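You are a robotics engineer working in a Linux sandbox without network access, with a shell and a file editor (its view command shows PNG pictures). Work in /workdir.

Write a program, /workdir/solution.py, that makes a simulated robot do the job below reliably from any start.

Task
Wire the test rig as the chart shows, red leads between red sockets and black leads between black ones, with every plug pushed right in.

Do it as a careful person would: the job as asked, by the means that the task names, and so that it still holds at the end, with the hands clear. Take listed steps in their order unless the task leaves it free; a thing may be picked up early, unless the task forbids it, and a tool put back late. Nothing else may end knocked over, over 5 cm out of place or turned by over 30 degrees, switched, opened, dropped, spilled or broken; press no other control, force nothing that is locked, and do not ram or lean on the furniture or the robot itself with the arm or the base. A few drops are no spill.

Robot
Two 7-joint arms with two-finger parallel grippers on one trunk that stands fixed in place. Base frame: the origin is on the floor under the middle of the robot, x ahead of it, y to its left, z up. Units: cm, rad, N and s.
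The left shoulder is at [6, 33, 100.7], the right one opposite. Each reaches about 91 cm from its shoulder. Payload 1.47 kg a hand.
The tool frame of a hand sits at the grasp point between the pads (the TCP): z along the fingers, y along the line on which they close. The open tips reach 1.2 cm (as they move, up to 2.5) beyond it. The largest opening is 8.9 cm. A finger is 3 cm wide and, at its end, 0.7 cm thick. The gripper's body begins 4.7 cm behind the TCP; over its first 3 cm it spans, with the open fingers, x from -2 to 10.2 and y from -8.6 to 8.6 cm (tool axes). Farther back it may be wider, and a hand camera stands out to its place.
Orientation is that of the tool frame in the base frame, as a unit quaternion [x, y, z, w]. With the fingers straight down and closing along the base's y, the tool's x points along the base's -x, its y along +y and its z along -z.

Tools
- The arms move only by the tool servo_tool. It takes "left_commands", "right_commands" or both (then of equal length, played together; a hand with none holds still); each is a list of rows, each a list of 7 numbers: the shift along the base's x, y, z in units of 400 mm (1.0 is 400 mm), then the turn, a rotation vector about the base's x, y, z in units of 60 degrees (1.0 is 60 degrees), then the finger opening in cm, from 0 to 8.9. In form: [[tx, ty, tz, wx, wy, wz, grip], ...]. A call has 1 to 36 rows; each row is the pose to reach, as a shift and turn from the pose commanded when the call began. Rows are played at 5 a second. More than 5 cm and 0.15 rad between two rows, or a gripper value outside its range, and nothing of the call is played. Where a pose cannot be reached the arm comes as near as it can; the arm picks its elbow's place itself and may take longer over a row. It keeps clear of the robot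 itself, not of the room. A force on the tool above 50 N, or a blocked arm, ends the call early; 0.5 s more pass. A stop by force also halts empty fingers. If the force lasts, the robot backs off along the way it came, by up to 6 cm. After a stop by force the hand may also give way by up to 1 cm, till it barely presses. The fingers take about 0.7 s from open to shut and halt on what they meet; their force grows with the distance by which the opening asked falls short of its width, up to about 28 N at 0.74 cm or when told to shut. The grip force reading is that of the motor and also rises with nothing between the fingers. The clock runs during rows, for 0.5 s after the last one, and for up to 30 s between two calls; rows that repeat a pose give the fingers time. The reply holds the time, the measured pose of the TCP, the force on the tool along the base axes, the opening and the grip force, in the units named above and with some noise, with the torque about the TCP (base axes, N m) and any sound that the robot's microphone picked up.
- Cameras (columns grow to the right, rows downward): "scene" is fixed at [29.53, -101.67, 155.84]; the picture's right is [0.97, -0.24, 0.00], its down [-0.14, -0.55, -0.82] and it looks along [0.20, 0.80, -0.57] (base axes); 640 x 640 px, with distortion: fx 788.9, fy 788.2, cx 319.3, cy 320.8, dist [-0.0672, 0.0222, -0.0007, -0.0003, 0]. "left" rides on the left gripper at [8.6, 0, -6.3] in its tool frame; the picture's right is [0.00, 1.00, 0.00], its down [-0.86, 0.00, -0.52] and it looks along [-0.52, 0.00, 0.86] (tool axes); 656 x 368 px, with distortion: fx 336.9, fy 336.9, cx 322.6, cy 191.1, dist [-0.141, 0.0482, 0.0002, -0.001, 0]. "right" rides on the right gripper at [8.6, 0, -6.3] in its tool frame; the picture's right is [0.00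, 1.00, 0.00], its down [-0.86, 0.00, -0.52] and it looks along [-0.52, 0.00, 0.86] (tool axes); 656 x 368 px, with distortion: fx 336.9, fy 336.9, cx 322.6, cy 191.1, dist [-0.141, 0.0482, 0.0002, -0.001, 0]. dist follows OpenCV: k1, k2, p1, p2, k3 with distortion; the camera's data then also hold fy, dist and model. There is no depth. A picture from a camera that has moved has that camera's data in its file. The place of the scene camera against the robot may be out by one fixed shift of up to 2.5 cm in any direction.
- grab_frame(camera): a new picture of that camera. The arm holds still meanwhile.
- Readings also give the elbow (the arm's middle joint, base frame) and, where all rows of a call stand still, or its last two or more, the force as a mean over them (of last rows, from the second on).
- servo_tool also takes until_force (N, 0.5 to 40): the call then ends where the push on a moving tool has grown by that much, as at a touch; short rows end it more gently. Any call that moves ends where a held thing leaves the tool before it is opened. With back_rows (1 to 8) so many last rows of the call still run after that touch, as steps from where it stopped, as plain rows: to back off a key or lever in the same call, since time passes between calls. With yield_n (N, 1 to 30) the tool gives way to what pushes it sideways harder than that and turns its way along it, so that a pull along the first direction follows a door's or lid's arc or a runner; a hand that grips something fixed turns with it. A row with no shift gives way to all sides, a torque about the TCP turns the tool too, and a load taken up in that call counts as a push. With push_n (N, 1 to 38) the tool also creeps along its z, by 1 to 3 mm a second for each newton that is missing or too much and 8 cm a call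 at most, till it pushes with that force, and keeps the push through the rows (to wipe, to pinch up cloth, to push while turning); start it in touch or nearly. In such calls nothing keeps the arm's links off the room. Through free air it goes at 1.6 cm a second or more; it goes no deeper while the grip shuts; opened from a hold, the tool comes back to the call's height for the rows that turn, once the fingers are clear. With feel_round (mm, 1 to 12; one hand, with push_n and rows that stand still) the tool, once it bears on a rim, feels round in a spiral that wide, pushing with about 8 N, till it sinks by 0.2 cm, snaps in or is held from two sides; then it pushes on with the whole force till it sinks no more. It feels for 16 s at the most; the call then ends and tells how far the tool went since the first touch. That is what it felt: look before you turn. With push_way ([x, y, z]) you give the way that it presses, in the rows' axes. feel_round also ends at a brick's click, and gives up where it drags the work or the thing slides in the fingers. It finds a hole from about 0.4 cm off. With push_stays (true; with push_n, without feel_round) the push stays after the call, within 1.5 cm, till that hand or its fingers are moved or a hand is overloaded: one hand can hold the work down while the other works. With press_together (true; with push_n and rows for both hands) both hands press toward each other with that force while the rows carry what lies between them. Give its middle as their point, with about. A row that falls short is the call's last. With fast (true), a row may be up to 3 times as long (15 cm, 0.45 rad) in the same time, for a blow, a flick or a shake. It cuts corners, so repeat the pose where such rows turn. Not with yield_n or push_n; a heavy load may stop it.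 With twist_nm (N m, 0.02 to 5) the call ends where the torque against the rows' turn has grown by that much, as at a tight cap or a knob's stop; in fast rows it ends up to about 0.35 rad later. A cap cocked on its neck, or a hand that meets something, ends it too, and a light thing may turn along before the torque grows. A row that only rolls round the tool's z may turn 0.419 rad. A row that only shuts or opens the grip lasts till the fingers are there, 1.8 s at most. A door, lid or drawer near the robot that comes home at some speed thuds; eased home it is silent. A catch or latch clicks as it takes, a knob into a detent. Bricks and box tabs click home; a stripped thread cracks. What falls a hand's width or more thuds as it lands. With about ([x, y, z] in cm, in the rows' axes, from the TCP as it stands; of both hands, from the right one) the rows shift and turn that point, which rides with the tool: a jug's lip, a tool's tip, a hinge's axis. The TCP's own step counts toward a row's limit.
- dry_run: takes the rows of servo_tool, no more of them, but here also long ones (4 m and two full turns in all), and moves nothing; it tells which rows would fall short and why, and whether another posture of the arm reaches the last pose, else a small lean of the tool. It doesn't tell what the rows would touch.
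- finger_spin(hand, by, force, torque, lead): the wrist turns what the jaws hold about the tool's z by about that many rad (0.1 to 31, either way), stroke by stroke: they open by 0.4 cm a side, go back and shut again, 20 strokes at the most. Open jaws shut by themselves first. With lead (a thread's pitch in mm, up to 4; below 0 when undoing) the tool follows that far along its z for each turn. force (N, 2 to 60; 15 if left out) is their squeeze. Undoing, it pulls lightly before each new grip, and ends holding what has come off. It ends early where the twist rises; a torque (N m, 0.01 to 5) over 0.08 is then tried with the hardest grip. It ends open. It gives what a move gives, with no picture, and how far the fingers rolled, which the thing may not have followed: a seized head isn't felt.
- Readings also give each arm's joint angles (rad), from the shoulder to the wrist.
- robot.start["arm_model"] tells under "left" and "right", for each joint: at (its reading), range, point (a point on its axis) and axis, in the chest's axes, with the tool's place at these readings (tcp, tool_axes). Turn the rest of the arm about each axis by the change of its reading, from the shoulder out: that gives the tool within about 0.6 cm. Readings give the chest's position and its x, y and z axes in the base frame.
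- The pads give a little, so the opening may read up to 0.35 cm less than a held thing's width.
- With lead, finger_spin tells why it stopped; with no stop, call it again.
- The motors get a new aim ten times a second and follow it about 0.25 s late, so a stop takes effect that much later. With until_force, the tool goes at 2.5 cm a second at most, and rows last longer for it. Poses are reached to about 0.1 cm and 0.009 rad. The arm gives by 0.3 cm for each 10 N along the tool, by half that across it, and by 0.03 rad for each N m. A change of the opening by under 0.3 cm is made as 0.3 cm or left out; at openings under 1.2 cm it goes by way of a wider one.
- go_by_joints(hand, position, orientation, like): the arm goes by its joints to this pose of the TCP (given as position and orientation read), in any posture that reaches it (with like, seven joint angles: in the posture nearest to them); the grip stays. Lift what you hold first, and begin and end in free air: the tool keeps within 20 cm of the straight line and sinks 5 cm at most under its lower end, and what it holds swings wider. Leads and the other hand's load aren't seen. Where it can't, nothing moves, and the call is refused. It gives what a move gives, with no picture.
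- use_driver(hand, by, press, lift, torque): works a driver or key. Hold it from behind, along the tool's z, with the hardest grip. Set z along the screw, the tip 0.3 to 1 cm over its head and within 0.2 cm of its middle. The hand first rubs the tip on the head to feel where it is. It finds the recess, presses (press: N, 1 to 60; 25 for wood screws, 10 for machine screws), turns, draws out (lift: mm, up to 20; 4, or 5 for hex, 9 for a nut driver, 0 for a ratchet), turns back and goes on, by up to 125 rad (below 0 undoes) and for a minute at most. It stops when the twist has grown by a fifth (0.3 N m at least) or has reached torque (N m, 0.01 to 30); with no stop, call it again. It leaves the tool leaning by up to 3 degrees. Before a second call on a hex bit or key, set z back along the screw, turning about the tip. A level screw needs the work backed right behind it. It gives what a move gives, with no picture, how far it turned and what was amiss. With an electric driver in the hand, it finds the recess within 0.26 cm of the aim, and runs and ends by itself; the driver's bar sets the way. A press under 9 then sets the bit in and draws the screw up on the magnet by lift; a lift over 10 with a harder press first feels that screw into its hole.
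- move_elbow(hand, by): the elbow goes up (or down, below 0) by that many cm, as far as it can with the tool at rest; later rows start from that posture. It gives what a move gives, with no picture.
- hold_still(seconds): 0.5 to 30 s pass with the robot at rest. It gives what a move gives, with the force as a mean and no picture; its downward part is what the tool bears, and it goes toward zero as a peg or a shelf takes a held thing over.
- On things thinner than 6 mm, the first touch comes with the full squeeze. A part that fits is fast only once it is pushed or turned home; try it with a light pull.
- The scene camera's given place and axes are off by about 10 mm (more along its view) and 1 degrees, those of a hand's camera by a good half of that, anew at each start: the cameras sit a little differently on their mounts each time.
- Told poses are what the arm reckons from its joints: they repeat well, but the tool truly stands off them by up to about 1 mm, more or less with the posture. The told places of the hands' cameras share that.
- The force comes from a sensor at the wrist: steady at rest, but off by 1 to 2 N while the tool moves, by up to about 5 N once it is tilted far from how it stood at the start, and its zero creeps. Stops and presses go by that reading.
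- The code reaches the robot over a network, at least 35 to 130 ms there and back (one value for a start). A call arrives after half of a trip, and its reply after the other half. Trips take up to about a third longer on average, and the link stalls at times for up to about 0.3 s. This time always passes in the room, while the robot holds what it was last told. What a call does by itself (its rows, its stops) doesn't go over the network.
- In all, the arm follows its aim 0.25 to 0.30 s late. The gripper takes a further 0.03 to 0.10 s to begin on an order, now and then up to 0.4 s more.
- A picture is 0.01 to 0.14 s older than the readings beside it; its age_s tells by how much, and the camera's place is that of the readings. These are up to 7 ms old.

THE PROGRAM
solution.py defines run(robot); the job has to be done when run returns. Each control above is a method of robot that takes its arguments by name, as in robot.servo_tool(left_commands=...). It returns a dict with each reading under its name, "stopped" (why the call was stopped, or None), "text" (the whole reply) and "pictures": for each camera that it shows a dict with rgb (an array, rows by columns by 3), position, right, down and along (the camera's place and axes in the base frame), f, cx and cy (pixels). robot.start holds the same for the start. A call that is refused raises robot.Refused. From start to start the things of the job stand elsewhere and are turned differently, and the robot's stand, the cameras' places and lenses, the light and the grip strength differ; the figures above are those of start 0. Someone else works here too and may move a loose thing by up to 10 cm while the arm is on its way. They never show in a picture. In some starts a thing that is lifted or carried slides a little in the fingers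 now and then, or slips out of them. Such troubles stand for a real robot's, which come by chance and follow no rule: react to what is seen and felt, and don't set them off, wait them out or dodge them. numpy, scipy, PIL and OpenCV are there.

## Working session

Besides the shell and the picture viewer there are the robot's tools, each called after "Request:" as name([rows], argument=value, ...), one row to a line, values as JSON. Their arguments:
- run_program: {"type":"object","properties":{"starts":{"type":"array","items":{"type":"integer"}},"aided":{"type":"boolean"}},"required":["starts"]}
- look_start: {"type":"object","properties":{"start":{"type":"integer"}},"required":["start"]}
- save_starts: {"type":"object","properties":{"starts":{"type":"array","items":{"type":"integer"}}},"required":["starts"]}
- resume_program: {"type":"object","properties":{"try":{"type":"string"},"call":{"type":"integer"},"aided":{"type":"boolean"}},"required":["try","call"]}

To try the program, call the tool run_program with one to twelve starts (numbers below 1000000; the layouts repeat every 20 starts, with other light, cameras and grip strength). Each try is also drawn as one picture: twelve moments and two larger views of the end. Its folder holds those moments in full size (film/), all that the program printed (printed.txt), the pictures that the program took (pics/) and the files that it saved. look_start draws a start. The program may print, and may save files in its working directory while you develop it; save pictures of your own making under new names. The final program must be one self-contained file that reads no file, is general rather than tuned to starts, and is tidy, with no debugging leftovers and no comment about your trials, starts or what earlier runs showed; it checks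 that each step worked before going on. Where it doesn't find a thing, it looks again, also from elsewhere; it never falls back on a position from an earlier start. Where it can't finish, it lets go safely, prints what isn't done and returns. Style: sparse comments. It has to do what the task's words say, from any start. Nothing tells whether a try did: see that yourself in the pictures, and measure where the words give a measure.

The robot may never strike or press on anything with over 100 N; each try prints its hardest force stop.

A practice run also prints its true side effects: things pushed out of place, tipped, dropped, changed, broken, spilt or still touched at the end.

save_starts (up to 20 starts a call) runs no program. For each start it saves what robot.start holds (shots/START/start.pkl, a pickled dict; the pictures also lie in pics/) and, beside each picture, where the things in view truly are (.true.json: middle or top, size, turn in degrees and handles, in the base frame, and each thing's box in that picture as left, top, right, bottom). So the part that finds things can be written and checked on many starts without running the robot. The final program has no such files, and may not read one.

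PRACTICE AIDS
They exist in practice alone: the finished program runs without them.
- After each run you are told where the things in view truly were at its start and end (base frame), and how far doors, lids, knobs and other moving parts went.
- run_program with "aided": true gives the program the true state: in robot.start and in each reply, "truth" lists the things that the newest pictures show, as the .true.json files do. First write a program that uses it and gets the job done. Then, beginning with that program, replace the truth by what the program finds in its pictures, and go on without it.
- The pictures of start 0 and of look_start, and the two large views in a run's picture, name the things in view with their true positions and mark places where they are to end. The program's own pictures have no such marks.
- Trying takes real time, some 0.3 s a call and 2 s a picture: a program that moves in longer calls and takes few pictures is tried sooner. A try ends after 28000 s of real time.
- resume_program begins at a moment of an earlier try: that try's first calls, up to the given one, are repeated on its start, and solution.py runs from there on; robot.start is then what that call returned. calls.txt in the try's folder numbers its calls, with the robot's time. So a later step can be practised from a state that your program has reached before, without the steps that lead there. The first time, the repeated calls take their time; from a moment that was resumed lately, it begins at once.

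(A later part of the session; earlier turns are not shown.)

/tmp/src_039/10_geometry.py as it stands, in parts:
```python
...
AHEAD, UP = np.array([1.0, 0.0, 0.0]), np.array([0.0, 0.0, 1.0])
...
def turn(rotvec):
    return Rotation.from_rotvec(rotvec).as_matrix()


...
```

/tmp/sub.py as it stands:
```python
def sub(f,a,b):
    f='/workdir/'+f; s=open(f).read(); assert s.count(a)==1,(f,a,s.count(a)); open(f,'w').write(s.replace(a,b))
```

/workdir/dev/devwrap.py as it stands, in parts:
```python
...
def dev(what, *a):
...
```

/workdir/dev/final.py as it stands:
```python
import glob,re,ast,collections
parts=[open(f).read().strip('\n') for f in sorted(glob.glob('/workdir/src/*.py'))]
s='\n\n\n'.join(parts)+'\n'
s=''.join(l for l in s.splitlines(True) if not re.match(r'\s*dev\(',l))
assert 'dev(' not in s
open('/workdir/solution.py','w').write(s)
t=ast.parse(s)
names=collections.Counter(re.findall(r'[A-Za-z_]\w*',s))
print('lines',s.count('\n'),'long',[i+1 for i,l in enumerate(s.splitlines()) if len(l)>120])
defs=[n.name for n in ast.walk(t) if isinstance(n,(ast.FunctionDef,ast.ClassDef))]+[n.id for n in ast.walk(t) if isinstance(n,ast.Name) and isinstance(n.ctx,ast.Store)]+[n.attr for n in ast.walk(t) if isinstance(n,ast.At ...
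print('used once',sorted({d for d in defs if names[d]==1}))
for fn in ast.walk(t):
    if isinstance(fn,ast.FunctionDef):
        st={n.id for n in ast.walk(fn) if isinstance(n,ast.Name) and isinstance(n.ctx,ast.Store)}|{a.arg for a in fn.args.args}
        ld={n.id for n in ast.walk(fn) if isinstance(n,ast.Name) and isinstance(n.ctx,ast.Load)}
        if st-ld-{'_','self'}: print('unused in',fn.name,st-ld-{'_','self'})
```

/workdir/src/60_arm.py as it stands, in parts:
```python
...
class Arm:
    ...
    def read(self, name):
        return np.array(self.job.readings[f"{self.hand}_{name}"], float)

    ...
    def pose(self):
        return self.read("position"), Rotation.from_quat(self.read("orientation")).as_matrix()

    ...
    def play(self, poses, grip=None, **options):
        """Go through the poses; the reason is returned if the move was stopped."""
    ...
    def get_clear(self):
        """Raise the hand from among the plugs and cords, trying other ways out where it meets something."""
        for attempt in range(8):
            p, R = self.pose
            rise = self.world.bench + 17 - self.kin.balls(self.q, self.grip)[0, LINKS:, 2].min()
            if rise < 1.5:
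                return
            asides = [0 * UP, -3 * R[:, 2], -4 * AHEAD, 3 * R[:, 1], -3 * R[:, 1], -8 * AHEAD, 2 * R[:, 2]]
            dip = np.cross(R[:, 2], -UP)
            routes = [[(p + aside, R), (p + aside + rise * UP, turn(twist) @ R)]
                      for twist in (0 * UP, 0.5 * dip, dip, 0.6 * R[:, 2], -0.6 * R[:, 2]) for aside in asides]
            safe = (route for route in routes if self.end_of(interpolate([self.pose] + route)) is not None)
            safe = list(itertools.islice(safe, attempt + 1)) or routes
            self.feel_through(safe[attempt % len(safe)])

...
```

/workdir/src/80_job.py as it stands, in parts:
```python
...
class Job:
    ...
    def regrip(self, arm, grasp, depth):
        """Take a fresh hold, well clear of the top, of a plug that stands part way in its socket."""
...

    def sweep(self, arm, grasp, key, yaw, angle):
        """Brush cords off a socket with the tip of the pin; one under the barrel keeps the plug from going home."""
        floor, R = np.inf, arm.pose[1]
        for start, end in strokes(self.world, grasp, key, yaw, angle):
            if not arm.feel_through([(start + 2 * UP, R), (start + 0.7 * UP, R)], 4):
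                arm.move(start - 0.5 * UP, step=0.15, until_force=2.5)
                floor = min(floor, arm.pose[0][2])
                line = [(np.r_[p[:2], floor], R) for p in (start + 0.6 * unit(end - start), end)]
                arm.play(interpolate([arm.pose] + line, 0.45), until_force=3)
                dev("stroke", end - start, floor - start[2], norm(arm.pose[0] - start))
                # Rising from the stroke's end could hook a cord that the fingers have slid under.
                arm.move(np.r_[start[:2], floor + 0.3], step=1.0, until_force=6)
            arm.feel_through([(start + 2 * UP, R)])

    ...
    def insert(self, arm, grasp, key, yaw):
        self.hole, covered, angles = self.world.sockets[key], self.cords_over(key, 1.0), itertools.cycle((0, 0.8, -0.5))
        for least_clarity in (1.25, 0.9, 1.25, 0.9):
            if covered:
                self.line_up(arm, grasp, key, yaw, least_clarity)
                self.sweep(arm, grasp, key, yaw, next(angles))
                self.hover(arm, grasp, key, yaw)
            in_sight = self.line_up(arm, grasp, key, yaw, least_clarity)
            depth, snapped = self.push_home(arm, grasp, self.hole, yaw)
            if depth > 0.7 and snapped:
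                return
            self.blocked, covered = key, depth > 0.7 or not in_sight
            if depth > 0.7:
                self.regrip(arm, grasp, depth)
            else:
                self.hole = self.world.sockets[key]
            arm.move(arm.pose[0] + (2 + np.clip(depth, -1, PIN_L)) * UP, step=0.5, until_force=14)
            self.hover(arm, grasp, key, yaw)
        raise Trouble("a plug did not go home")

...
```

```bash
cd /workdir; export OMP_NUM_THREADS=1 OPENBLAS_NUM_THREADS=1; cat > /tmp/e2.py <<'E'
exec(open('/tmp/sub.py').read())
sub('src/60_arm.py','''            dip = np.cross(R[:, 2], -UP)
            routes = [[(p + aside, R), (p + aside + rise * UP, turn(twist) @ R)]
                      for twist in (0 * UP, 0.5 * dip, dip, 0.6 * R[:, 2], -0.6 * R[:, 2]) for aside in asides]
''','''            routes = [[(p + aside, R), (p + aside + rise * UP, turn(roll * R[:, 2]) @ R)]
                      for roll in (0, 0.6, -0.6, 1.1, -1.1) for aside in asides]
''')
sub('src/80_job.py','''    def sweep(self, arm, grasp, key, yaw, angle):''','''    def press_down(self, arm, grasp, depth):
        """Press a plug that has snapped in once more; a fresh hold takes any side load off its pin."""
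        self.regrip(arm, grasp, depth)
        dev("regripped", arm.pose[0], arm.force, arm.width)
        arm.play([arm.pose] * 6, push_n=20, push_way=(-UP).tolist())
        dev("pressed", arm.pose[0], arm.force, arm.width)

    def sweep(self, arm, grasp, key, yaw, angle):''')
sub('src/80_job.py','''            if depth > 0.7 and snapped:
                return
''','''            if depth > 0.7 and snapped:
                self.press_down(arm, grasp, depth)
                return
''')
E
python /tmp/e2.py; cat dev/build.sh; cat dev/probe_only.py; ls dev; grep -n "def dev" -A32 dev/*.py | grep -v "^dev/off" | cut -c1-220 | head -70
```

```text
#!/bin/sh
cd /workdir; cat src/*.py dev/devwrap.py > solution.py; python3 -m py_compile solution.py && echo built
_init = Job.__init__
def _only(self, robot):
    _init(self, robot)
    for task in self.setbacks:
        if task != (("OUT", "IN"), "black"): self.setbacks[task] = 99
    self.task = (("OUT", "IN"), "black")
    self.setbacks[self.task] = 5
Job.__init__ = _only
_beg = Job.beginnings
def _begin(self, leads):
    k = int(self.robot.start['pictures']['scene']['f'] * 10) % 3
    for c in _beg(self, leads):
        if c[1] == CHART[0] and leads.colour == 'black': yield c
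Job.beginnings = _begin
_verdict = lambda robot: ' | '.join(l.strip()[:70] for l in open('log.txt') if l.startswith(('GUARD', 'TRACK', 'PUSHED', 'OUT-', 'The ', 'SHIFT'))) + ' '.join(l.split()[2] for l in open('log.txt') if l.startswith('DRAWN'))
base.py
build.sh
crop.py
devwrap.py
e1.py
e2.py
e20.py
e21.py
e22.py
e23.py
e24.py
e3.py
e4.py
e5.py
ev.sh
final.py
geo.py
kin.py
off.py
pick.py
probe_hop.py
probe_low.py
probe_only.py
probe_resume.py
probe_tug.py
seg.sh
sheet.py
t_held.py
t_pair.py
tr.sh
dev/devwrap.py:63:def dev(what, *a):
dev/devwrap.py-64-    if what == 'survey':
dev/devwrap.py-65-        job = _Log.job = a[0]
dev/devwrap.py-66-        print('SURVEY', a[1:], job.world.bench, job.left.mount, job.right.mount)
dev/devwrap.py-67-        _pickle.dump(dict(sockets=dict(job.world.sockets), wall=job.world.wall, mounts={h: x.mount for h, x in job.arms.items()}), open('state.pkl', 'wb'))
dev/devwrap.py-68-    elif what == 'seen':
dev/devwrap.py-69-        job, views = a; _seen[0] += 1
dev/devwrap.py-70-        print('SEEN', _seen[0], 'views', len(views), 'bench %.2f' % job.world.bench)
dev/devwrap.py-71-        for L in job.leads.values():
dev/devwrap.py-72-            ends = L.open_ends() + L.loose
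dev/devwrap.py-73-            for i, p in enumerate(ends):
dev/devwrap.py-74-                print('     ', i, p.port or '', _p(p), 'mate', ends.index(p.mate) if p.mate in ends else None, '%.1f' % p.surety, 'cord', None if p.cord is None else len(p.cord), 'gap %.1f' % job.world.
dev/devwrap.py-75-        ims = [_draw(v, job.plugs()) for v in views[-8:]]
dev/devwrap.py-76-        if len(ims) % 2: ims.append(ims[0] * 0)
dev/devwrap.py-77-        cv2.imwrite(f'seen{_seen[0]:02d}.jpg', np.vstack([np.hstack(ims[i:i + 2]) for i in range(0, len(ims), 2)])[:, :, ::-1])
dev/devwrap.py-78-        _pickle.dump(dict(leads={c: (L.loose, L.seated) for c, L in job.leads.items()} and {c: [dict(centre=p.centre, axis=p.axis, port=p.port, score=p.score, cord=p.cord, id=id(p), mate=id(p.mate)) for
dev/devwrap.py-79-                          q={h: x.q for h, x in job.arms.items()}, parked={h: x.parked for h, x in job.arms.items()}, bench=job.world.bench, sockets=dict(job.world.sockets)), open(f'seen{_seen[0]:02d}.p
dev/devwrap.py-80-    elif what == 'arch': print('ARCH', a[0].colour, a[0].port, [(e.port or _p(e), round(v[0], 2)) for e, v in a[2].items()], 'OK' if a[1] in a[2] else 'NOT FOLLOWED')
dev/devwrap.py-81-    elif what == 'near': print('NEAR', _p(a[0]), '->', _p(a[1]))
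dev/devwrap.py-82-    elif what == 'plan': print('PLAN', a[1], _p(a[0]), _plan(a[2]))
dev/devwrap.py-83-    elif what == 'track':
dev/devwrap.py-84-        if a[1] > a[2] + 0.08: print('TRACK', list(a[0].local)[0][0], '%.2f %.2f' % a[1:3], a[3], '%.3f' % a[4], 'MOVED' if a[1] >= max(0.44, a[2] + (0.1 if norm(a[3]) < 1.5 and abs(a[4]) < 0.1 else 0.2
dev/devwrap.py-85-    elif what == 'option': print('   option %.2f' % a[0], a[2], _p(a[1]), _plan(a[3])[:60])
dev/devwrap.py-86-    elif what == 'shift': print('SHIFT', _p(a[0]), _plan(a[1]))
dev/devwrap.py-87-    elif what == 'pushed': print('PUSHED %.2f' % a[1], a[2])
dev/devwrap.py-88-    elif what == 'covered':
dev/devwrap.py-89-        if len(a[1]) >= 2 and max(a[1]) < 0.65: print('COVERED', a[0], np.array(a[1]))
dev/devwrap.py-90-    elif what == 'touch': print('TOUCH', bool(a[0]), np.array(a[1:]))
dev/devwrap.py-91-    else: print(what.upper(), *[np.round(x, 2) if isinstance(x, (float, np.ndarray)) else x for x in a])
dev/devwrap.py-92-_run = run
dev/devwrap.py-93-def run(robot):
dev/devwrap.py-94-    out = _sys.stdout
dev/devwrap.py-95-    _sys.stdout = open('log.txt', 'w', buffering=1)
--
dev/e22.py:2:def dev(*a): pass
dev/e22.py-3-def run(robot):
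dev/e22.py-4-    s=dict(robot.start)
dev/e22.py-5-    h='left' if 1.1<s['left_gripper_width']<1.4 else 'right'
dev/e22.py-6-    P=lambda:np.array(s[h+'_position'])
dev/e22.py-7-    R=Rotation.from_quat(s[h+'_orientation']).as_matrix()
dev/e22.py-8-    fw=unit(R[:,2]*[1,1,0]); lf=np.cross(UP,fw)
dev/e22.py-9-    def path(pts,step=1.0,grip=0,**k):
dev/e22.py-10-        p0=P(); ps=[p for p,_ in interpolate([(p0,R)]+[(p,R) for p in pts],step)]
dev/e22.py-11-        for i in range(0,len(ps),36):
dev/e22.py-12-            p0=P(); r=robot.servo_tool(**{h+'_commands':[[*((p-p0)/40),0,0,0,grip] for p in ps[i:i+36]]},**k); s.update(r)
dev/e22.py-13-            print(P(),r[h+'_contact_force'],'SNAP' if 'heard' in r['text'] else '',(r['stopped'] or '')[:60])
dev/e22.py-14-            if r['stopped']: break
dev/e22.py-15-    def truth():
dev/e22.py-16-        g=robot.grab_frame(camera=h); p=P()
dev/e22.py-17-        L=[t for t in g['truth'] if 'plug' in t['name']]
dev/e22.py-18-        t=min(L,key=lambda t:np.hypot(t['centre'][0]-p[0],t['centre'][1]-p[1]))
dev/e22.py-19-        print('   ',t['centre'],t['foot_top_z'],t['tilt'])
dev/e22.py-20-    c=P()+0.47*UP
dev/e22.py-21-    path([c+0.4*UP]); truth()
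dev/e22.py-22-    zs=[]
dev/e22.py-23-    for d in (0.55,-0.55):
dev/e22.py-24-        path([np.r_[P()[:2],c[2]+0.7],c+0.7*UP+d*fw]); path([c-0.6*UP+d*fw],0.12,until_force=2.5); zs.append(P()[2])
dev/e22.py-25-    c[2]=min(zs)+0.12
dev/e22.py-26-    path([np.r_[P()[:2],c[2]+0.7],c+0.7*UP,c]); truth()
dev/e22.py-27-    def peek():
dev/e22.py-28-        path([c+2*UP,c+3*UP-4*fw]); truth(); path([c+2*UP,c])
dev/e22.py-29-    peek()
dev/e22.py-30-    for r in (2,3.5):
dev/e22.py-31-        pts=[]
dev/e22.py-32-        for a in (0,-0.8,-1.57,-2.3,3.14,2.4):
dev/e22.py-33-            pts+=[c+r*(np.cos(a)*fw+np.sin(a)*lf),c]
dev/e22.py-34-        path(pts,0.6,until_force=4); truth(); peek()
--
dev/e5.py:3:def dev(*a): pass
dev/e5.py-4-np.set_printoptions(precision=2, suppress=True, linewidth=200)
```

```bash
cd /workdir; sh dev/build.sh; cat dev/probe_only.py >> solution.py
```

```text
built
```

Request:
run_program(starts=[3,8], aided=true)

```text
start 3: the program ran to its end; ended at 328 s after 159 calls; force stops 0; side effects: none; picture: runs/040_start3/film.png
truly, at the start (base frame, cm): red test lead middle [45.4, 32.0, 74.4]; red banana plug middle [40.1, 43.7, 74.6], turned 16.0 degrees; red banana plug middle [44.6, 44.4, 74.7], turned -1.0 degrees; black test lead middle [48.0, 36.1, 74.3]; black banana plug middle [49.0, 48.7, 74.6], turned 166.0 degrees; black banana plug middle [53.0, 47.6, 74.6], turned 167.0 degrees; red test lead middle [48.2, 5.8, 74.3]; red banana plug middle [48.1, 18.4, 74.6], turned 130.0 degrees; red banana plug middle [52.2, 17.8, 74.6], turned 169.0 degrees; black test lead middle [36.5, 1.5, 74.1]; black banana plug middle [41.6, 13.1, 74.6], turned -34.0 degrees; black banana plug middle [45.1, 10.8, 74.6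], turned -34.0 degrees; red test lead middle [42.6, -32.0, 74.3]; red banana plug middle [39.6, -19.8, 74.6], turned 133.0 degrees; red banana plug middle [43.7, -19.5, 74.6], turned -177.0 degrees; black test lead middle [47.5, -22.7, 74.3]
truly, at the end (base frame, cm): red test lead middle [46.4, 32.0, 74.3]; red banana plug middle [40.1, 43.7, 74.7], turned -165.0 degrees; red banana plug middle [45.3, 44.1, 74.7], turned -159.0 degrees; black test lead middle [58.1, 25.6, 83.3]; black banana plug middle [64.0, 32.7, 81.3], turned -35.0 degrees; black banana plug middle [59.8, 19.5, 80.8], turned 51.0 degrees; red test lead middle [48.2, 5.8, 74.3]; red banana plug middle [48.1, 18.4, 74.6], turned 130.0 degrees; red banana plug middle [52.2, 17.8, 74.7], turned 159.0 degrees; black test lead middle [36.5, 1.5, 74.1]; black banana plug middle [41.6, 13.1, 74.6], turned -34.0 degrees; black banana plug middle [45.1, 10.8, 74.6], turned -34.0 degrees; red test lead middle [42.6, -32.0, 74.3]; red banana plug middle [39.6, -19.8, 74.6], turned 133.0 degrees; red banana plug middle [43.7, -19.5, 74.6], turned -177.0 degrees; black test lead middle [47.5, -22.7, 74.3]
PUSHED 1.76 True | SHIFT b[48.59 40.26 74.74][0.04 1.   0.01]0.87 left cost 0.91 grasp 0. | PUSHED 1.77 True pushes 2 shifts 1 strokes 0 leant 0 troubles 0 guards 0 drawn 0 the black lead from LOW to WOOFER. the red lead from OUT to IN.

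start 8: the program ran to its end; ended at 333 s after 168 calls; force stops 0; side effects: none; picture: runs/040_start8/film.png
truly, at the start (base frame, cm): red test lead middle [31.9, 39.7, 74.4]; red banana plug middle [28.0, 51.6, 74.6], turned -177.0 degrees; red banana plug middle [32.1, 52.5, 74.6], turned -170.0 degrees; black test lead middle [33.8, 34.3, 74.3]; black banana plug middle [37.5, 46.4, 74.7], turned -124.0 degrees; black banana plug middle [41.2, 44.6, 74.6], turned 154.0 degrees; red test lead middle [43.3, -4.8, 74.3]; red banana plug middle [38.8, 7.0, 74.6], turned 13.0 degrees; red banana plug middle [42.9, 7.8, 74.6], turned -170.0 degrees; black test lead middle [30.3, 2.1, 74.3]; black banana plug middle [29.8, 14.8, 74.6], turned 171.0 degrees; black banana plug middle [34.0, 14.3, 74.6], turned 172.0 degrees; red test lead middle [32.9, -28.4, 74.3]; red banana plug middle [31.4, -15.8, 74.6], turned 140.0 degrees; red banana plug middle [35.6, -16.1, 74.6], turned 176.0 degrees; black test lead middle [41.7, -20.1, 74.3]
truly, at the end (base frame, cm): red test lead middle [42.0, 36.1, 75.6]; red banana plug middle [33.0, 44.6, 74.7], turned -135.0 degrees; red banana plug middle [36.2, 47.1, 74.7], turned -146.0 degrees; black test lead middle [51.2, 28.9, 81.9]; black banana plug middle [53.8, 37.2, 81.3], turned 55.0 degrees; black banana plug middle [51.0, 24.5, 80.8], turned 34.0 degrees; red test lead middle [43.3, -4.8, 74.3]; red banana plug middle [38.8, 7.0, 74.6], turned 13.0 degrees; red banana plug middle [42.9, 7.8, 74.6], turned -170.0 degrees; black test lead middle [30.3, 2.1, 74.3]; black banana plug middle [29.8, 14.8, 74.6], turned 171.0 degrees; black banana plug middle [34.0, 14.3, 74.6], turned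 172.0 degrees; red test lead middle [32.9, -28.4, 74.3]; red banana plug middle [31.4, -15.8, 74.6], turned 140.0 degrees; red banana plug middle [35.6, -16.1, 74.6], turned 176.0 degrees; black test lead middle [41.7, -20.1, 74.3]
PUSHED 1.77 True | SHIFT b[36.2  42.95 74.69][-0.14  0.99  0.01]0.84 left cost 0.85 grasp | PUSHED 1.68 True | TRACK OUT 0.22 -0.00 [-11.4   7.2   0. ] 0.522 pushes 2 shifts 1 strokes 0 leant 0 troubles 0 guards 0 drawn 0 the black lead from LOW to WOOFER. the red lead from OUT to IN.
```

```bash
cd /workdir; for s in 3 8; do grep -B7 -A3 "^PRESSED" runs/040_start$s/log.txt | cut -c1-230 | sed 's/ q\[[^]]*\]//'; echo; done
```

```text
  #46 servo left n8 {'push_n': 22, 'feel_round': 5, 'about': [0.8739367910790486, 1.940361370038553, -3.07542688745962]} t120.0 real144 p[58.9, 17.42, 82.03] F[-1.3, 0.2, 0.5] w1.24  st
PUSHED 1.76 True
  #47 servo left n1  t121.0 real145 p[58.9, 17.41, 82.03] F[-0.4, 0.2, 0.0] w1.92   
  #48 servo left n1  t121.9 real146 p[58.87, 17.46, 82.8] F[-0.3, 0.3, -0.2] w1.92   
  #49 servo left n1  t123.0 real146 p[58.91, 17.44, 82.84] F[-0.6, 0.5, 0.0] w1.24   
REGRIPPED [58.91 17.44 82.84] [-0.6  0.5  0. ] 1.24
  #50 servo left n6 {'push_n': 20} t124.9 real149 p[58.92, 17.42, 82.75] F[-7.8, -0.4, 19.6] w1.24   
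PRESSED [58.92 17.42 82.75] [-7.8 -0.4 19.6] 1.24
  #51 servo left n1  t126.4 real150 p[59.01, 17.39, 82.76] F[-0.5, 0.3, -0.1] w1.89   
  #52 servo left n2 {'until_force': 4} t128.1 real151 p[57.86, 15.08, 82.08] F[-0.4, 0.1, -0.1] w1.92   
  #53 servo left n7 {'until_force': 4} t130.7 real152 p[56.96, 12.52, 86.05] F[-0.5, 0.0, 0.1] w1.92   
--
  #118 servo left n8 {'push_n': 22, 'feel_round': 5, 'about': [1.9882198702629208, -0.6197289642971858, -3.026932719552539]} t260.5 real272 p[61.83, 33.2, 82.48] F[0.2, -0.8, 1.1] w1.24
PUSHED 1.77 True
  #119 servo left n1  t261.6 real273 p[61.82, 33.21, 82.47] F[-0.1, -0.4, -0.5] w1.92   
  #120 servo left n1  t262.4 real274 p[61.8, 33.21, 83.4] F[-0.2, -0.4, -0.8] w1.92   
  #121 servo left n1  t263.5 real275 p[61.8, 33.2, 83.39] F[0.0, -0.4, -0.6] w1.21   
REGRIPPED [61.8  33.2  83.39] [ 0.  -0.4 -0.6] 1.21
  #122 servo left n6 {'push_n': 20} t265.4 real277 p[61.89, 33.22, 83.26] F[-8.3, -2.1, 20.0] w1.21   
PRESSED [61.89 33.22 83.26] [-8.3 -2.1 20. ] 1.21
  #123 servo left n1  t267.4 real278 p[61.88, 33.22, 83.25] F[0.1, -0.4, -0.7] w1.92   
  #124 servo left n2 {'until_force': 4} t269.2 real279 p[59.33, 33.96, 82.58] F[-0.1, -0.5, -0.5] w1.92   
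  #125 servo left n4 {'until_force': 4} t270.9 real280 p[58.16, 34.26, 85.04] F[0.0, -0.3, -0.4] w1.92   

  #49 servo left n8 {'push_n': 22, 'feel_round': 5, 'about': [1.14370101583754, 1.866032267277765, -3.0647096334196924]} t118.1 real147 p[49.89, 22.62, 81.95] F[4.0, -0.3, 3.2] w1.24  s
PUSHED 1.77 True
  #50 servo left n1  t119.1 real148 p[49.88, 22.63, 81.98] F[3.1, -0.3, 4.8] w1.89   
  #51 servo left n1  t120.0 real149 p[49.88, 22.63, 82.73] F[4.1, -0.8, 1.8] w1.92   
  #52 servo left n1  t121.0 real150 p[49.88, 22.64, 82.72] F[4.0, -0.4, 1.8] w1.19   
REGRIPPED [49.88 22.64 82.72] [ 4.  -0.4  1.8] 1.19
  #53 servo left n6 {'push_n': 20} t122.9 real152 p[49.88, 22.61, 82.6] F[-1.4, -1.1, 20.1] w1.24   
PRESSED [49.88 22.61 82.6 ] [-1.4 -1.1 20.1] 1.24
  #54 servo left n1  t124.3 real153 p[49.88, 22.61, 82.59] F[4.2, -0.5, 1.9] w1.92   
  #55 servo left n2 {'until_force': 4} t126.2 real155 p[48.55, 20.38, 82.23] F[4.1, -0.6, 1.9] w1.92   
  #56 servo left n4 {'until_force': 4} t127.8 real156 p[47.91, 19.27, 84.36] F[3.1, -0.7, 0.8] w1.92   
--
  #125 servo left n8 {'push_n': 22, 'feel_round': 5, 'about': [1.9607143534727192, 0.9849849634530158, -3.3686616993753242]} t263.6 real296 p[51.84, 36.15, 82.85] F[3.1, -1.5, 1.2] w1.24 q[ 1.52  1.34 -1.02  2.78  0.43 -0.75  1.31
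PUSHED 1.68 True
  #126 servo left n1  t264.6 real297 p[51.84, 36.15, 82.84] F[2.2, -2.2, 0.8] w1.92   
  #127 servo left n1  t265.5 real297 p[51.84, 36.15, 83.5] F[2.5, -2.1, 0.5] w1.92   
  #128 servo left n1  t266.5 real298 p[51.83, 36.17, 83.57] F[2.5, -2.1, 0.9] w1.19   
REGRIPPED [51.83 36.17 83.57] [ 2.5 -2.1  0.9] 1.19
  #129 servo left n6 {'push_n': 20} t268.3 real300 p[51.85, 36.21, 83.46] F[-0.2, -5.0, 19.5] w1.19   
PRESSED [51.85 36.21 83.46] [-0.2 -5.  19.5] 1.19
  #130 servo left n1  t269.8 real301 p[51.85, 36.21, 83.46] F[2.4, -2.0, 0.8] w1.92   
  #131 servo left n2 {'until_force': 4} t271.5 real302 p[49.55, 34.96, 82.74] F[2.2, -2.0, 0.7] w1.92   
  #132 servo left n7 {'until_force': 4} t273.9 real303 p[47.38, 33.75, 86.65] F[0.7, -1.2, -0.4] w1.92   
```

```bash
cd /workdir; python dev/final.py && cp solution.py /tmp/final_041.py; sh dev/build.sh; rm -rf /tmp/src_041; cp -r src /tmp/src_041
```

```text
lines 2272 long []
used once ['run']
built
```

Request:
run_program(starts=[228,236,220,222,223,225,226,227,232,239,229,233], aided=true)

```text
start 228: the program ran to its end; ended at 1996 s after 847 calls; force stops 0; side effects: none; picture: runs/041_start228/film.png
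truly, at the start (base frame, cm): red test lead middle [31.9, 39.7, 74.4]; red banana plug middle [28.0, 51.6, 74.6], turned -177.0 degrees; red banana plug middle [32.1, 52.5, 74.6], turned -170.0 degrees; black test lead middle [33.8, 34.3, 74.3]; black banana plug middle [37.5, 46.4, 74.7], turned -124.0 degrees; black banana plug middle [41.2, 44.6, 74.6], turned 154.0 degrees; red test lead middle [43.3, -4.8, 74.3]; red banana plug middle [38.8, 7.0, 74.6], turned 13.0 degrees; red banana plug middle [42.9, 7.8, 74.6], turned -170.0 degrees; black test lead middle [30.3, 2.1, 74.3]; black banana plug middle [29.8, 14.8, 74.6], turned 171.0 degrees; black banana plug middle [34.0, 14.3, 74.6], turned 172.0 degrees; red test lead middle [32.9, -28.4, 74.3]; red banana plug middle [31.4, -15.8, 74.6], turned 140.0 degrees; red banana plug middle [35.6, -16.1, 74.6], turned 176.0 degrees; black test lead middle [41.7, -20.1, 74.3]
truly, at the end (base frame, cm): red test lead middle [51.3, 31.2, 82.2]; red banana plug middle [53.6, 40.6, 81.3], turned 21.0 degrees; red banana plug middle [51.1, 27.9, 80.8], turned -67.0 degrees; black test lead middle [51.1, 28.2, 84.3]; black banana plug middle [51.0, 24.5, 80.8], turned -75.0 degrees; black banana plug middle [53.8, 37.2, 81.3], turned -138.0 degrees; red test lead middle [49.3, 4.7, 83.8]; red banana plug middle [50.9, 18.9, 80.8], turned 78.0 degrees; red banana plug middle [53.0, -5.2, 82.8], turned -50.0 degrees; black test lead middle [50.7, 1.2, 82.7]; black banana plug middle [50.9, 15.5, 80.8], turned 71.0 degrees; black banana plug middle [52.3, -8.5, 82.8], turned -37.0 degrees; red test lead middle [49.9, -5.8, 83.6]; red banana plug middle [50.8, 9.9, 80.8], turned 62.0 degrees; red banana plug middle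 [50.2, -18.4, 82.8], turned -14.0 degrees; black test lead middle [46.7, -8.5, 86.2]
verdict ok heights known 10 pushes 13 shifts 10 strokes 2 leant 0 troubles 2 guards 0 drawn 0

start 236: the program ran to its end; ended at 2416 s after 1106 calls; force stops 0; side effects: none; picture: runs/041_start236/film.png
truly, at the start (base frame, cm): red test lead middle [47.6, 23.9, 74.3]; red banana plug middle [46.0, 36.4, 74.6], turned 84.0 degrees; red banana plug middle [50.2, 36.3, 74.6], turned 176.0 degrees; black test lead middle [55.3, 36.3, 74.3]; black banana plug middle [48.6, 47.0, 74.6], turned -158.0 degrees; black banana plug middle [52.5, 48.6, 74.6], turned -157.0 degrees; red test lead middle [50.8, 5.7, 74.3]; red banana plug middle [48.0, 18.5, 74.6], turned 178.0 degrees; red banana plug middle [52.4, 17.8, 74.6], turned -171.0 degrees; black test lead middle [50.4, -1.4, 74.4]; black banana plug middle [41.7, 7.9, 74.6], turned 35.0 degrees; black banana plug middle [45.4, 10.1, 74.7], turned 23.0 degrees; red test lead middle [36.0, -30.5, 74.0]; red banana plug middle [40.3, -18.6, 74.6], turned -30.0 degrees; red banana plug middle [43.9, -20.8, 74.6], turned -30.0 degrees; black test lead middle [52.9, -24.8, 74.3]
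truly, at the end (base frame, cm): red test lead middle [58.4, 26.8, 80.7]; red banana plug middle [59.1, 36.9, 81.3], turned 125.0 degrees; red banana plug middle [61.2, 22.2, 80.8], turned 20.0 degrees; black test lead middle [60.5, 26.3, 81.3]; black banana plug middle [58.8, 33.6, 81.3], turned -119.0 degrees; black banana plug middle [61.2, 18.8, 80.8], turned 61.0 degrees; red test lead middle [60.0, -0.2, 84.3]; red banana plug middle [61.2, 13.2, 80.8], turned 67.0 degrees; red banana plug middle [59.9, -10.7, 82.8], turned -35.0 degrees; black test lead middle [64.2, -4.0, 86.4]; black banana plug middle [61.2, 9.8, 80.8], turned -153.0 degrees; black banana plug middle [60.0, -14.1, 82.8], turned -29.0 degrees; red test lead middle [60.6, -11.1, 84.9]; red banana plug middle [61.2, 4.2, 80.8], turned 53.0 degrees; red banana plug middle [60.0, -24.2, 82.8], turned -16.0 degrees; black test lead middle [62.3, -13.9, 88.2]
verdict ok heights known 10 pushes 14 shifts 7 strokes 11 leant 0 troubles 10 guards 0 drawn 4

start 220: the program ran to its end; ended at 1853 s after 865 calls; force stops 0; side effects: none; picture: runs/041_start220/film.png
truly, at the start (base frame, cm): red test lead middle [47.8, 17.0, 74.3]; red banana plug middle [46.3, 27.7, 74.6], turned -155.0 degrees; red banana plug middle [50.0, 29.6, 74.6], turned 24.0 degrees; black test lead middle [63.4, 18.3, 74.3]; black banana plug middle [56.2, 28.8, 74.6], turned -157.0 degrees; black banana plug middle [60.0, 30.4, 74.6], turned 30.0 degrees; red test lead middle [55.7, 2.3, 74.4]; red banana plug middle [61.0, 14.7, 74.6], turned -32.0 degrees; red banana plug middle [65.8, 9.2, 74.9], turned -29.0 degrees; black test lead middle [54.8, -0.9, 74.5]; black banana plug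 middle [39.8, -3.1, 74.6], turned -81.0 degrees; black banana plug middle [49.9, 12.4, 74.6], turned 38.0 degrees; red test lead middle [46.6, -31.9, 74.3]; red banana plug middle [45.2, -19.3, 74.6], turned 140.0 degrees; red banana plug middle [49.4, -19.6, 74.6], turned 175.0 degrees; black test lead middle [56.3, -31.5, 74.3]
truly, at the end (base frame, cm): red test lead middle [70.0, 19.6, 82.4]; red banana plug middle [68.5, 31.2, 81.3], turned 31.0 degrees; red banana plug middle [70.7, 17.3, 80.9], turned 37.0 degrees; black test lead middle [70.1, 21.9, 81.8]; black banana plug middle [68.8, 27.8, 81.3], turned 63.0 degrees; black banana plug middle [70.9, 13.9, 80.8], turned 58.0 degrees; red test lead middle [68.3, -5.3, 83.2]; red banana plug middle [65.7, -15.7, 82.8], turned 7.0 degrees; red banana plug middle [71.1, 8.3, 80.8], turned -36.0 degrees; black test lead middle [66.0, -8.7, 82.6]; black banana plug middle [71.3, 4.9, 80.8], turned 100.0 degrees; black banana plug middle [65.8, -19.1, 82.8], turned 32.0 degrees; red test lead middle [68.7, -16.2, 84.9]; red banana plug middle [71.5, -0.7, 80.8], turned 83.0 degrees; red banana plug middle [66.2, -29.1, 82.8], turned -54.0 degrees; black test lead middle [67.7, -20.8, 83.9]
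verdict ok heights known 10 pushes 17 shifts 5 strokes 22 leant 0 troubles 0 guards 0 drawn 0

start 222: the program ran to its end; ended at 1417 s after 694 calls; force stops 0; side effects: none; picture: runs/041_start222/film.png
truly, at the start (base frame, cm): red test lead middle [44.7, 21.1, 74.3]; red banana plug middle [44.9, 33.7, 74.6], turned 133.0 degrees; red banana plug middle [49.0, 33.0, 74.6], turned 168.0 degrees; black test lead middle [53.4, 24.4, 74.3]; black banana plug middle [54.0, 37.0, 74.6], turned 166.0 degrees; black banana plug middle [58.1, 36.1, 74.6], turned 167.0 degrees; red test lead middle [57.2, 0.3, 74.3]; red banana plug middle [54.4, 12.7, 74.6], turned 145.0 degrees; red banana plug middle [58.6, 12.9, 74.6], turned -178.0 degrees; black test lead middle [47.5, -8.9, 74.3]; black banana plug middle [45.3, 3.6, 74.6], turned 35.0 degrees; black banana plug middle [49.5, 3.5, 74.6], turned -179.0 degrees; red test lead middle [42.2, -31.3, 74.3]; red banana plug middle [43.3, -18.4, 74.6], turned -14.0 degrees; red banana plug middle [47.9, -20.3, 74.6], turned -16.0 degrees; black test lead middle [57.6, -29.0, 74.3]
truly, at the end (base frame, cm): red test lead middle [64.5, 22.0, 81.1]; red banana plug middle [66.3, 17.3, 80.8], turned 51.0 degrees; red banana plug middle [67.7, 30.7, 81.3], turned -76.0 degrees; black test lead middle [65.2, 17.5, 82.6]; black banana plug middle [67.6, 27.4, 81.3], turned 93.0 degrees; black banana plug middle [66.1, 13.9, 80.8], turned 29.0 degrees; red test lead middle [63.3, -3.6, 86.1]; red banana plug middle [67.0, -15.6, 82.8], turned -56.0 degrees; red banana plug middle [65.8, 8.3, 80.8], turned 64.0 degrees; black test lead middle [64.1, -9.2, 83.1]; black banana plug middle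 [65.6, 4.9, 80.8], turned 49.0 degrees; black banana plug middle [66.6, -19.0, 82.8], turned -47.0 degrees; red test lead middle [64.2, -16.0, 83.7]; red banana plug middle [65.2, -0.7, 80.8], turned 48.0 degrees; red banana plug middle [65.3, -29.0, 82.8], turned -27.0 degrees; black test lead middle [63.6, -19.7, 83.4]
verdict ok heights known 10 pushes 13 shifts 3 strokes 7 leant 0 troubles 0 guards 0 drawn 0

start 223: the program ran to its end; ended at 1231 s after 588 calls; force stops 0; side effects: none; picture: runs/041_start223/film.png
truly, at the start (base frame, cm): red test lead middle [45.4, 32.0, 74.4]; red banana plug middle [40.1, 43.7, 74.6], turned 16.0 degrees; red banana plug middle [44.6, 44.5, 74.7], turned -1.0 degrees; black test lead middle [47.9, 36.1, 74.3]; black banana plug middle [49.0, 48.8, 74.6], turned 166.0 degrees; black banana plug middle [53.0, 47.7, 74.6], turned 167.0 degrees; red test lead middle [48.2, 5.8, 74.3]; red banana plug middle [48.1, 18.5, 74.6], turned 131.0 degrees; red banana plug middle [52.2, 17.8, 74.6], turned 169.0 degrees; black test lead middle [36.5, 1.5, 74.1]; black banana plug middle [41.6, 13.2, 74.6], turned -34.0 degrees; black banana plug middle [45.1, 10.8, 74.6], turned -34.0 degrees; red test lead middle [42.6, -32.0, 74.3]; red banana plug middle [39.6, -19.8, 74.6], turned 133.0 degrees; red banana plug middle [43.8, -19.4, 74.6], turned -177.0 degrees; black test lead middle [47.5, -22.6, 74.3]
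truly, at the end (base frame, cm): red test lead middle [59.6, 27.2, 81.6]; red banana plug middle [63.4, 36.0, 81.3], turned 94.0 degrees; red banana plug middle [59.4, 23.0, 80.8], turned 56.0 degrees; black test lead middle [59.5, 22.1, 82.9]; black banana plug middle [63.9, 32.7, 81.3], turned 88.0 degrees; black banana plug middle [59.8, 19.6, 80.8], turned 10.0 degrees; red test lead middle [59.0, 0.2, 82.4]; red banana plug middle [60.4, 14.0, 80.8], turned 107.0 degrees; red banana plug middle [61.4, -9.0, 82.8], turned -40.0 degrees; black test lead middle [59.5, -3.0, 83.7]; black banana plug middle [60.8, 10.6, 80.8], turned 98.0 degrees; black banana plug middle [61.1, -12.4, 82.8], turned 15.0 degrees; red test lead middle [58.9, -10.3, 83.8]; red banana plug middle [61.4, 5.1, 80.8], turned 76.0 degrees; red banana plug middle [60.1, -22.5, 82.8], turned -19.0 degrees; black test lead middle [58.7, -13.6, 82.9]
verdict ok heights known 11 pushes 12 shifts 1 strokes 0 leant 0 troubles 0 guards 0 drawn 0

start 225: the program ran to its end; ended at 1875 s after 863 calls; force stops 0; side effects: none; picture: runs/041_start225/film.png
truly, at the start (base frame, cm): red test lead middle [38.9, 21.0, 74.3]; red banana plug middle [31.4, 31.2, 74.6], turned 170.0 degrees; red banana plug middle [35.1, 33.1, 74.6], turned -154.0 degrees; black test lead middle [42.2, 35.0, 74.3]; black banana plug middle [37.2, 46.6, 74.6], turned -168.0 degrees; black banana plug middle [41.3, 47.6, 74.6], turned -167.0 degrees; red test lead middle [32.7, -4.7, 74.3]; red banana plug middle [37.9, 6.8, 74.6], turned 109.0 degrees; red banana plug middle [41.4, 4.4, 74.6], turned 145.0 degrees; black test lead middle [27.7, 5.9, 74.3]; black banana plug middle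 [28.2, 18.5, 74.6], turned -11.0 degrees; black banana plug middle [32.3, 17.7, 74.6], turned 167.0 degrees; red test lead middle [33.5, -31.0, 74.3]; red banana plug middle [28.9, -19.1, 74.6], turned 14.0 degrees; red banana plug middle [32.3, -18.7, 74.6], turned 12.0 degrees; black test lead middle [37.8, -28.9, 74.4]
truly, at the end (base frame, cm): red test lead middle [49.5, 25.3, 81.3]; red banana plug middle [50.6, 34.8, 81.3], turned 114.0 degrees; red banana plug middle [49.8, 22.4, 80.8], turned -3.0 degrees; black test lead middle [57.5, 23.8, 85.0]; black banana plug middle [49.9, 19.0, 80.8], turned 11.0 degrees; black banana plug middle [51.0, 31.4, 81.3], turned 56.0 degrees; red test lead middle [47.8, -0.4, 83.0]; red banana plug middle [50.1, 13.3, 80.8], turned 67.0 degrees; red banana plug middle [49.0, -10.1, 82.8], turned -6.0 degrees; black test lead middle [49.3, -5.0, 84.5]; black banana plug middle [50.2, 9.9, 80.8], turned 10.0 degrees; black banana plug middle [49.2, -13.5, 82.8], turned 21.0 degrees; red test lead middle [49.1, -10.9, 85.6]; red banana plug middle [50.4, 4.4, 80.8], turned 51.0 degrees; red banana plug middle [49.6, -23.4, 83.5], turned 25.0 degrees; black test lead middle [48.3, -14.8, 86.2]
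verdict ["HIGH ('TWEETER', 'red') 0.7"] heights known 10 pushes 14 shifts 3 strokes 4 leant 0 troubles 9 guards 0 drawn 0

start 226: the program ran to its end; ended at 1315 s after 626 calls; force stops 0; side effects: none; picture: runs/041_start226/film.png
truly, at the start (base frame, cm): red test lead middle [46.8, 16.7, 74.3]; red banana plug middle [44.9, 28.7, 74.6], turned -174.0 degrees; red banana plug middle [49.1, 29.3, 74.6], turned -173.0 degrees; black test lead middle [52.2, 26.9, 74.3]; black banana plug middle [51.4, 39.6, 74.6], turned 170.0 degrees; black banana plug middle [55.5, 38.9, 74.6], turned 170.0 degrees; red test lead middle [54.9, -11.0, 74.3]; red banana plug middle [54.5, 0.1, 74.6], turned 178.0 degrees; red banana plug middle [58.7, 0.0, 74.6], turned 177.0 degrees; black test lead middle [48.1, 1.4, 74.3]; black banana plug middle [51.0, 13.7, 74.6], turned 157.0 degrees; black banana plug middle [54.9, 12.0, 74.6], turned 156.0 degrees; red test lead middle [47.6, -32.8, 74.3]; red banana plug middle [44.6, -20.5, 74.6], turned 178.0 degrees; red banana plug middle [48.7, -20.2, 74.6], turned -177.0 degrees; black test lead middle [57.9, -30.0, 74.3]
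truly, at the end (base frame, cm): red test lead middle [65.1, 20.9, 80.6]; red banana plug middle [67.2, 16.3, 80.8], turned 10.0 degrees; red banana plug middle [64.4, 30.0, 81.3], turned -16.0 degrees; black test lead middle [64.6, 16.6, 82.0]; black banana plug middle [64.1, 26.6, 81.3], turned 117.0 degrees; black banana plug middle [67.1, 12.9, 80.8], turned 28.0 degrees; red test lead middle [65.4, -6.3, 84.0]; red banana plug middle [66.8, 7.3, 80.8], turned 23.0 degrees; red banana plug middle [64.7, -15.6, 82.8], turned -41.0 degrees; black test lead middle [64.4, -9.0, 83.0]; black banana plug middle [64.6, -19.1, 82.8], turned 41.0 degrees; black banana plug middle [66.7, 3.9, 80.8], turned -18.0 degrees; red test lead middle [64.6, -17.0, 84.8]; red banana plug middle [66.4, -1.7, 80.8], turned 47.0 degrees; red banana plug middle [64.4, -29.1, 82.8], turned -34.0 degrees; black test lead middle [63.6, -21.4, 84.4]
verdict ok heights known 10 pushes 12 shifts 2 strokes 1 leant 0 troubles 2 guards 0 drawn 0

start 227: the program ran to its end; ended at 1789 s after 767 calls; force stops 0; side effects: none; picture: runs/041_start227/film.png
truly, at the start (base frame, cm): red test lead middle [31.5, 26.2, 74.3]; red banana plug middle [25.4, 37.3, 74.6], turned 152.0 degrees; red banana plug middle [29.4, 38.7, 74.6], turned -162.0 degrees; black test lead middle [37.9, 25.2, 74.3]; black banana plug middle [33.9, 37.0, 74.6], turned 52.0 degrees; black banana plug middle [38.0, 38.0, 74.6], turned -168.0 degrees; red test lead middle [35.6, -0.3, 74.3]; red banana plug middle [34.2, 12.2, 74.6], turned 122.0 degrees; red banana plug middle [38.4, 12.0, 74.6], turned 175.0 degrees; black test lead middle [22.6, -9.8, 74.3]; black banana plug middle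 [24.8, 2.7, 74.6], turned -19.0 degrees; black banana plug middle [28.7, 1.3, 74.6], turned -19.0 degrees; red test lead middle [29.8, -31.6, 74.3]; red banana plug middle [25.9, -19.9, 74.6], turned 79.0 degrees; red banana plug middle [30.1, -18.9, 74.6], turned 151.0 degrees; black test lead middle [36.4, -32.6, 74.3]
truly, at the end (base frame, cm): red test lead middle [46.9, 27.0, 82.5]; red banana plug middle [48.1, 29.7, 81.3], turned 174.0 degrees; red banana plug middle [44.2, 16.8, 80.8], turned 18.0 degrees; black test lead middle [43.5, 17.5, 81.2]; black banana plug middle [48.5, 26.3, 81.3], turned 91.0 degrees; black banana plug middle [44.2, 13.4, 80.8], turned -20.0 degrees; red test lead middle [43.9, -6.1, 83.2]; red banana plug middle [47.5, -14.6, 82.8], turned -53.0 degrees; red banana plug middle [44.2, 7.8, 80.8], turned -115.0 degrees; black test lead middle [42.2, -9.5, 82.5]; black banana plug middle [44.2, 4.4, 80.8], turned 55.0 degrees; black banana plug middle [46.9, -17.9, 82.8], turned -55.0 degrees; red test lead middle [44.0, -16.3, 82.8]; red banana plug middle [44.3, -1.2, 80.8], turned 59.0 degrees; red banana plug middle [45.2, -27.8, 82.8], turned -63.0 degrees; black test lead middle [48.0, -18.7, 90.6]
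verdict ok heights known 10 pushes 14 shifts 4 strokes 3 leant 0 troubles 2 guards 0 drawn 0

start 232: the program ran to its end; ended at 1927 s after 845 calls; force stops 0; side effects: none; picture: runs/041_start232/film.png
truly, at the start (base frame, cm): red test lead middle [29.4, 24.3, 74.3]; red banana plug middle [29.7, 37.1, 74.6], turned -7.0 degrees; red banana plug middle [33.5, 36.0, 74.6], turned 167.0 degrees; black test lead middle [35.1, 26.6, 74.4]; black banana plug middle [39.2, 38.0, 74.6], turned 154.0 degrees; black banana plug middle [41.6, 37.6, 74.6], turned 154.0 degrees; red test lead middle [38.8, -1.6, 74.3]; red banana plug middle [38.0, 11.0, 74.6], turned 140.0 degrees; red banana plug middle [42.2, 10.6, 74.6], turned 173.0 degrees; black test lead middle [30.4, 1.9, 74.3]; black banana plug middle [28.8, 14.4, 74.6], turned 176.0 degrees; black banana plug middle [33.1, 14.2, 74.6], turned 176.0 degrees; red test lead middle [33.3, -33.7, 74.3]; red banana plug middle [29.4, -21.7, 74.6], turned 14.0 degrees; red banana plug middle [33.6, -21.1, 74.6], turned 6.0 degrees; black test lead middle [40.6, -27.8, 74.3]
truly, at the end (base frame, cm): red test lead middle [49.1, 20.1, 81.8]; red banana plug middle [52.7, 30.0, 81.4], turned 34.0 degrees; red banana plug middle [48.6, 18.1, 80.8], turned 29.0 degrees; black test lead middle [48.5, 22.5, 81.3]; black banana plug middle [52.8, 26.6, 81.3], turned 37.0 degrees; black banana plug middle [48.6, 14.7, 80.8], turned 20.0 degrees; red test lead middle [47.1, -4.5, 83.7]; red banana plug middle [48.5, 9.1, 80.8], turned 61.0 degrees; black test lead middle [48.7, -8.7, 82.1]; black banana plug middle [48.5, 5.7, 80.8], turned 49.0 degrees; red test lead middle [48.6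, -15.5, 82.9]; red banana plug middle [48.4, 0.1, 80.8], turned 40.0 degrees; red banana plug middle [51.7, -27.1, 82.8], turned -33.0 degrees; black test lead middle [53.0, -16.1, 90.8]; black banana plug middle [51.7, -30.5, 82.8], turned 69.0 degrees
verdict ok heights known 10 pushes 16 shifts 6 strokes 14 leant 0 troubles 2 guards 0 drawn 0

start 239: the program ran to its end; ended at 2127 s after 999 calls; force stops 0; side effects: none; picture: runs/041_start239/film.png
truly, at the start (base frame, cm): red test lead middle [28.1, 17.3, 74.3]; red banana plug middle [24.2, 29.3, 74.6], turned 139.0 degrees; red banana plug middle [28.3, 30.0, 74.6], turned -173.0 degrees; black test lead middle [37.2, 28.6, 74.3]; black banana plug middle [38.2, 41.3, 74.6], turned 164.0 degrees; black banana plug middle [42.3, 40.2, 74.6], turned 165.0 degrees; red test lead middle [33.5, -3.9, 74.3]; red banana plug middle [31.5, 7.9, 74.6], turned 7.0 degrees; red banana plug middle [36.3, 9.0, 74.6], turned 168.0 degrees; black test lead middle [22.1, -9.2, 74.3]; black banana plug middle [23.2, 3.5, 74.6], turned -6.0 degrees; black banana plug middle [25.6, 2.5, 74.6], turned -8.0 degrees; red test lead middle [29.2, -34.9, 74.3]; red banana plug middle [24.2, -23.3, 74.6], turned 158.0 degrees; red banana plug middle [28.3, -22.3, 74.6], turned -168.0 degrees; black test lead middle [38.4, -27.7, 74.3]
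truly, at the end (base frame, cm): red test lead middle [46.5, 20.3, 81.7]; red banana plug middle [49.5, 30.4, 81.3], turned 79.0 degrees; red banana plug middle [46.7, 16.9, 80.8], turned 11.0 degrees; black test lead middle [45.3, 21.6, 81.3]; black banana plug middle [49.2, 27.0, 81.3], turned 40.0 degrees; black banana plug middle [46.9, 13.5, 80.8], turned -8.0 degrees; red test lead middle [45.6, -4.3, 82.2]; red banana plug middle [47.3, 7.9, 80.8], turned 105.0 degrees; red banana plug middle [48.5, -14.4, 82.8], turned -48.0 degrees; black test lead middle [45.9, -8.2, 84.8]; black banana plug middle [47.5, 4.5, 80.8], turned 22.0 degrees; black banana plug middle [48.6, -17.8, 82.8], turned -54.0 degrees; red test lead middle [49.6, -15.8, 85.0]; red banana plug middle [47.9, -1.1, 80.8], turned 51.0 degrees; red banana plug middle [48.9, -27.9, 82.8], turned -17.0 degrees; black test lead middle [46.3, -18.4, 83.8]
verdict ok heights known 10 pushes 21 shifts 6 strokes 18 leant 0 troubles 6 guards 2 drawn 0

start 229: the program ran to its end; ended at 1969 s after 855 calls; force stops 0; side effects: none; picture: runs/041_start229/film.png
truly, at the start (base frame, cm): red test lead middle [30.3, 17.0, 74.6]; red banana plug middle [25.6, 29.2, 74.6], turned -163.0 degrees; red banana plug middle [29.5, 29.1, 74.6], turned -164.0 degrees; black test lead middle [36.0, 16.5, 74.4]; black banana plug middle [37.1, 28.9, 74.6], turned 171.0 degrees; black banana plug middle [40.2, 28.5, 74.6], turned 167.0 degrees; red test lead middle [34.6, -10.5, 74.3]; red banana plug middle [32.7, 2.0, 74.6], turned 69.0 degrees; red banana plug middle [36.9, 1.9, 74.6], turned 177.0 degrees; black test lead middle [22.9, -4.5, 74.3]; black banana plug middle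 [25.0, 8.0, 74.6], turned -19.0 degrees; black banana plug middle [29.0, 6.6, 74.6], turned 162.0 degrees; red test lead middle [22.1, -33.6, 74.2]; red banana plug middle [24.6, -21.2, 74.6], turned -22.0 degrees; red banana plug middle [28.5, -22.8, 74.6], turned -22.0 degrees; black test lead middle [35.2, -27.5, 74.3]
truly, at the end (base frame, cm): red test lead middle [45.6, 20.1, 83.1]; red banana plug middle [48.1, 31.4, 81.3], turned 96.0 degrees; red banana plug middle [43.5, 17.9, 80.8], turned 3.0 degrees; black test lead middle [45.5, 17.6, 84.6]; black banana plug middle [43.5, 14.5, 80.8], turned -102.0 degrees; black banana plug middle [47.6, 28.1, 81.3], turned -155.0 degrees; red test lead middle [42.7, -4.7, 83.7]; red banana plug middle [46.3, -13.8, 82.8], turned -18.0 degrees; red banana plug middle [43.4, 8.9, 80.8], turned -160.0 degrees; black test lead middle [43.3, -8.5, 82.5]; black banana plug middle [43.3, 5.5, 80.8], turned 60.0 degrees; black banana plug middle [46.4, -17.2, 82.8], turned -53.0 degrees; red test lead middle [43.6, -15.8, 83.3]; red banana plug middle [46.5, -27.3, 82.8], turned 7.0 degrees; red banana plug middle [43.2, -0.1, 80.8], turned -131.0 degrees; black test lead middle [47.3, -16.3, 90.5]
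verdict ok heights known 10 pushes 14 shifts 10 strokes 6 leant 0 troubles 3 guards 0 drawn 0

start 233: the program ran to its end; ended at 2273 s after 969 calls; force stops 0; side effects: none; picture: runs/041_start233/film.png
truly, at the start (base frame, cm): red test lead middle [23.9, 27.3, 74.3]; red banana plug middle [24.7, 39.9, 74.6], turned 130.0 degrees; red banana plug middle [28.8, 38.9, 74.6], turned 165.0 degrees; black test lead middle [31.1, 18.0, 74.3]; black banana plug middle [31.4, 30.7, 74.6], turned 167.0 degrees; black banana plug middle [35.5, 29.9, 74.6], turned 168.0 degrees; red test lead middle [39.1, -0.6, 74.3]; red banana plug middle [33.6, 10.7, 74.6], turned 158.0 degrees; red banana plug middle [37.6, 11.9, 74.6], turned -165.0 degrees; black test lead middle [23.0, -12.6, 74.3]; black banana plug middle [23.8, 0.0, 74.6], turned -10.0 degrees; black banana plug middle [27.9, -0.9, 74.6], turned 166.0 degrees; red test lead middle [25.1, -35.4, 74.4]; red banana plug middle [23.9, -22.8, 74.6], turned -5.0 degrees; red banana plug middle [27.9, -23.3, 74.6], turned -2.0 degrees; black test lead middle [30.9, -31.6, 74.4]
truly, at the end (base frame, cm): red test lead middle [37.2, 21.1, 84.4]; red banana plug middle [41.0, 25.7, 81.4], turned 88.0 degrees; red banana plug middle [39.6, 14.6, 80.8], turned 15.0 degrees; black test lead middle [39.5, 14.2, 82.2]; black banana plug middle [40.7, 11.3, 80.8], turned 23.0 degrees; black banana plug middle [42.2, 22.5, 81.3], turned -103.0 degrees; red test lead middle [43.8, -6.5, 84.0]; red banana plug middle [42.5, 6.0, 80.8], turned 84.0 degrees; red banana plug middle [45.0, -14.5, 82.8], turned -38.0 degrees; black test lead middle [43.0, -9.9, 83.3]; black banana plug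 middle [43.5, 2.8, 80.8], turned 70.0 degrees; black banana plug middle [44.9, -17.9, 82.8], turned -3.0 degrees; red test lead middle [42.6, -17.3, 83.1]; red banana plug middle [45.3, -2.5, 80.8], turned -1.0 degrees; red banana plug middle [44.8, -28.0, 82.8], turned -50.0 degrees; black test lead middle [42.3, -17.8, 84.4]
verdict ok heights known 10 pushes 15 shifts 9 strokes 5 leant 2 troubles 8 guards 0 drawn 0
```

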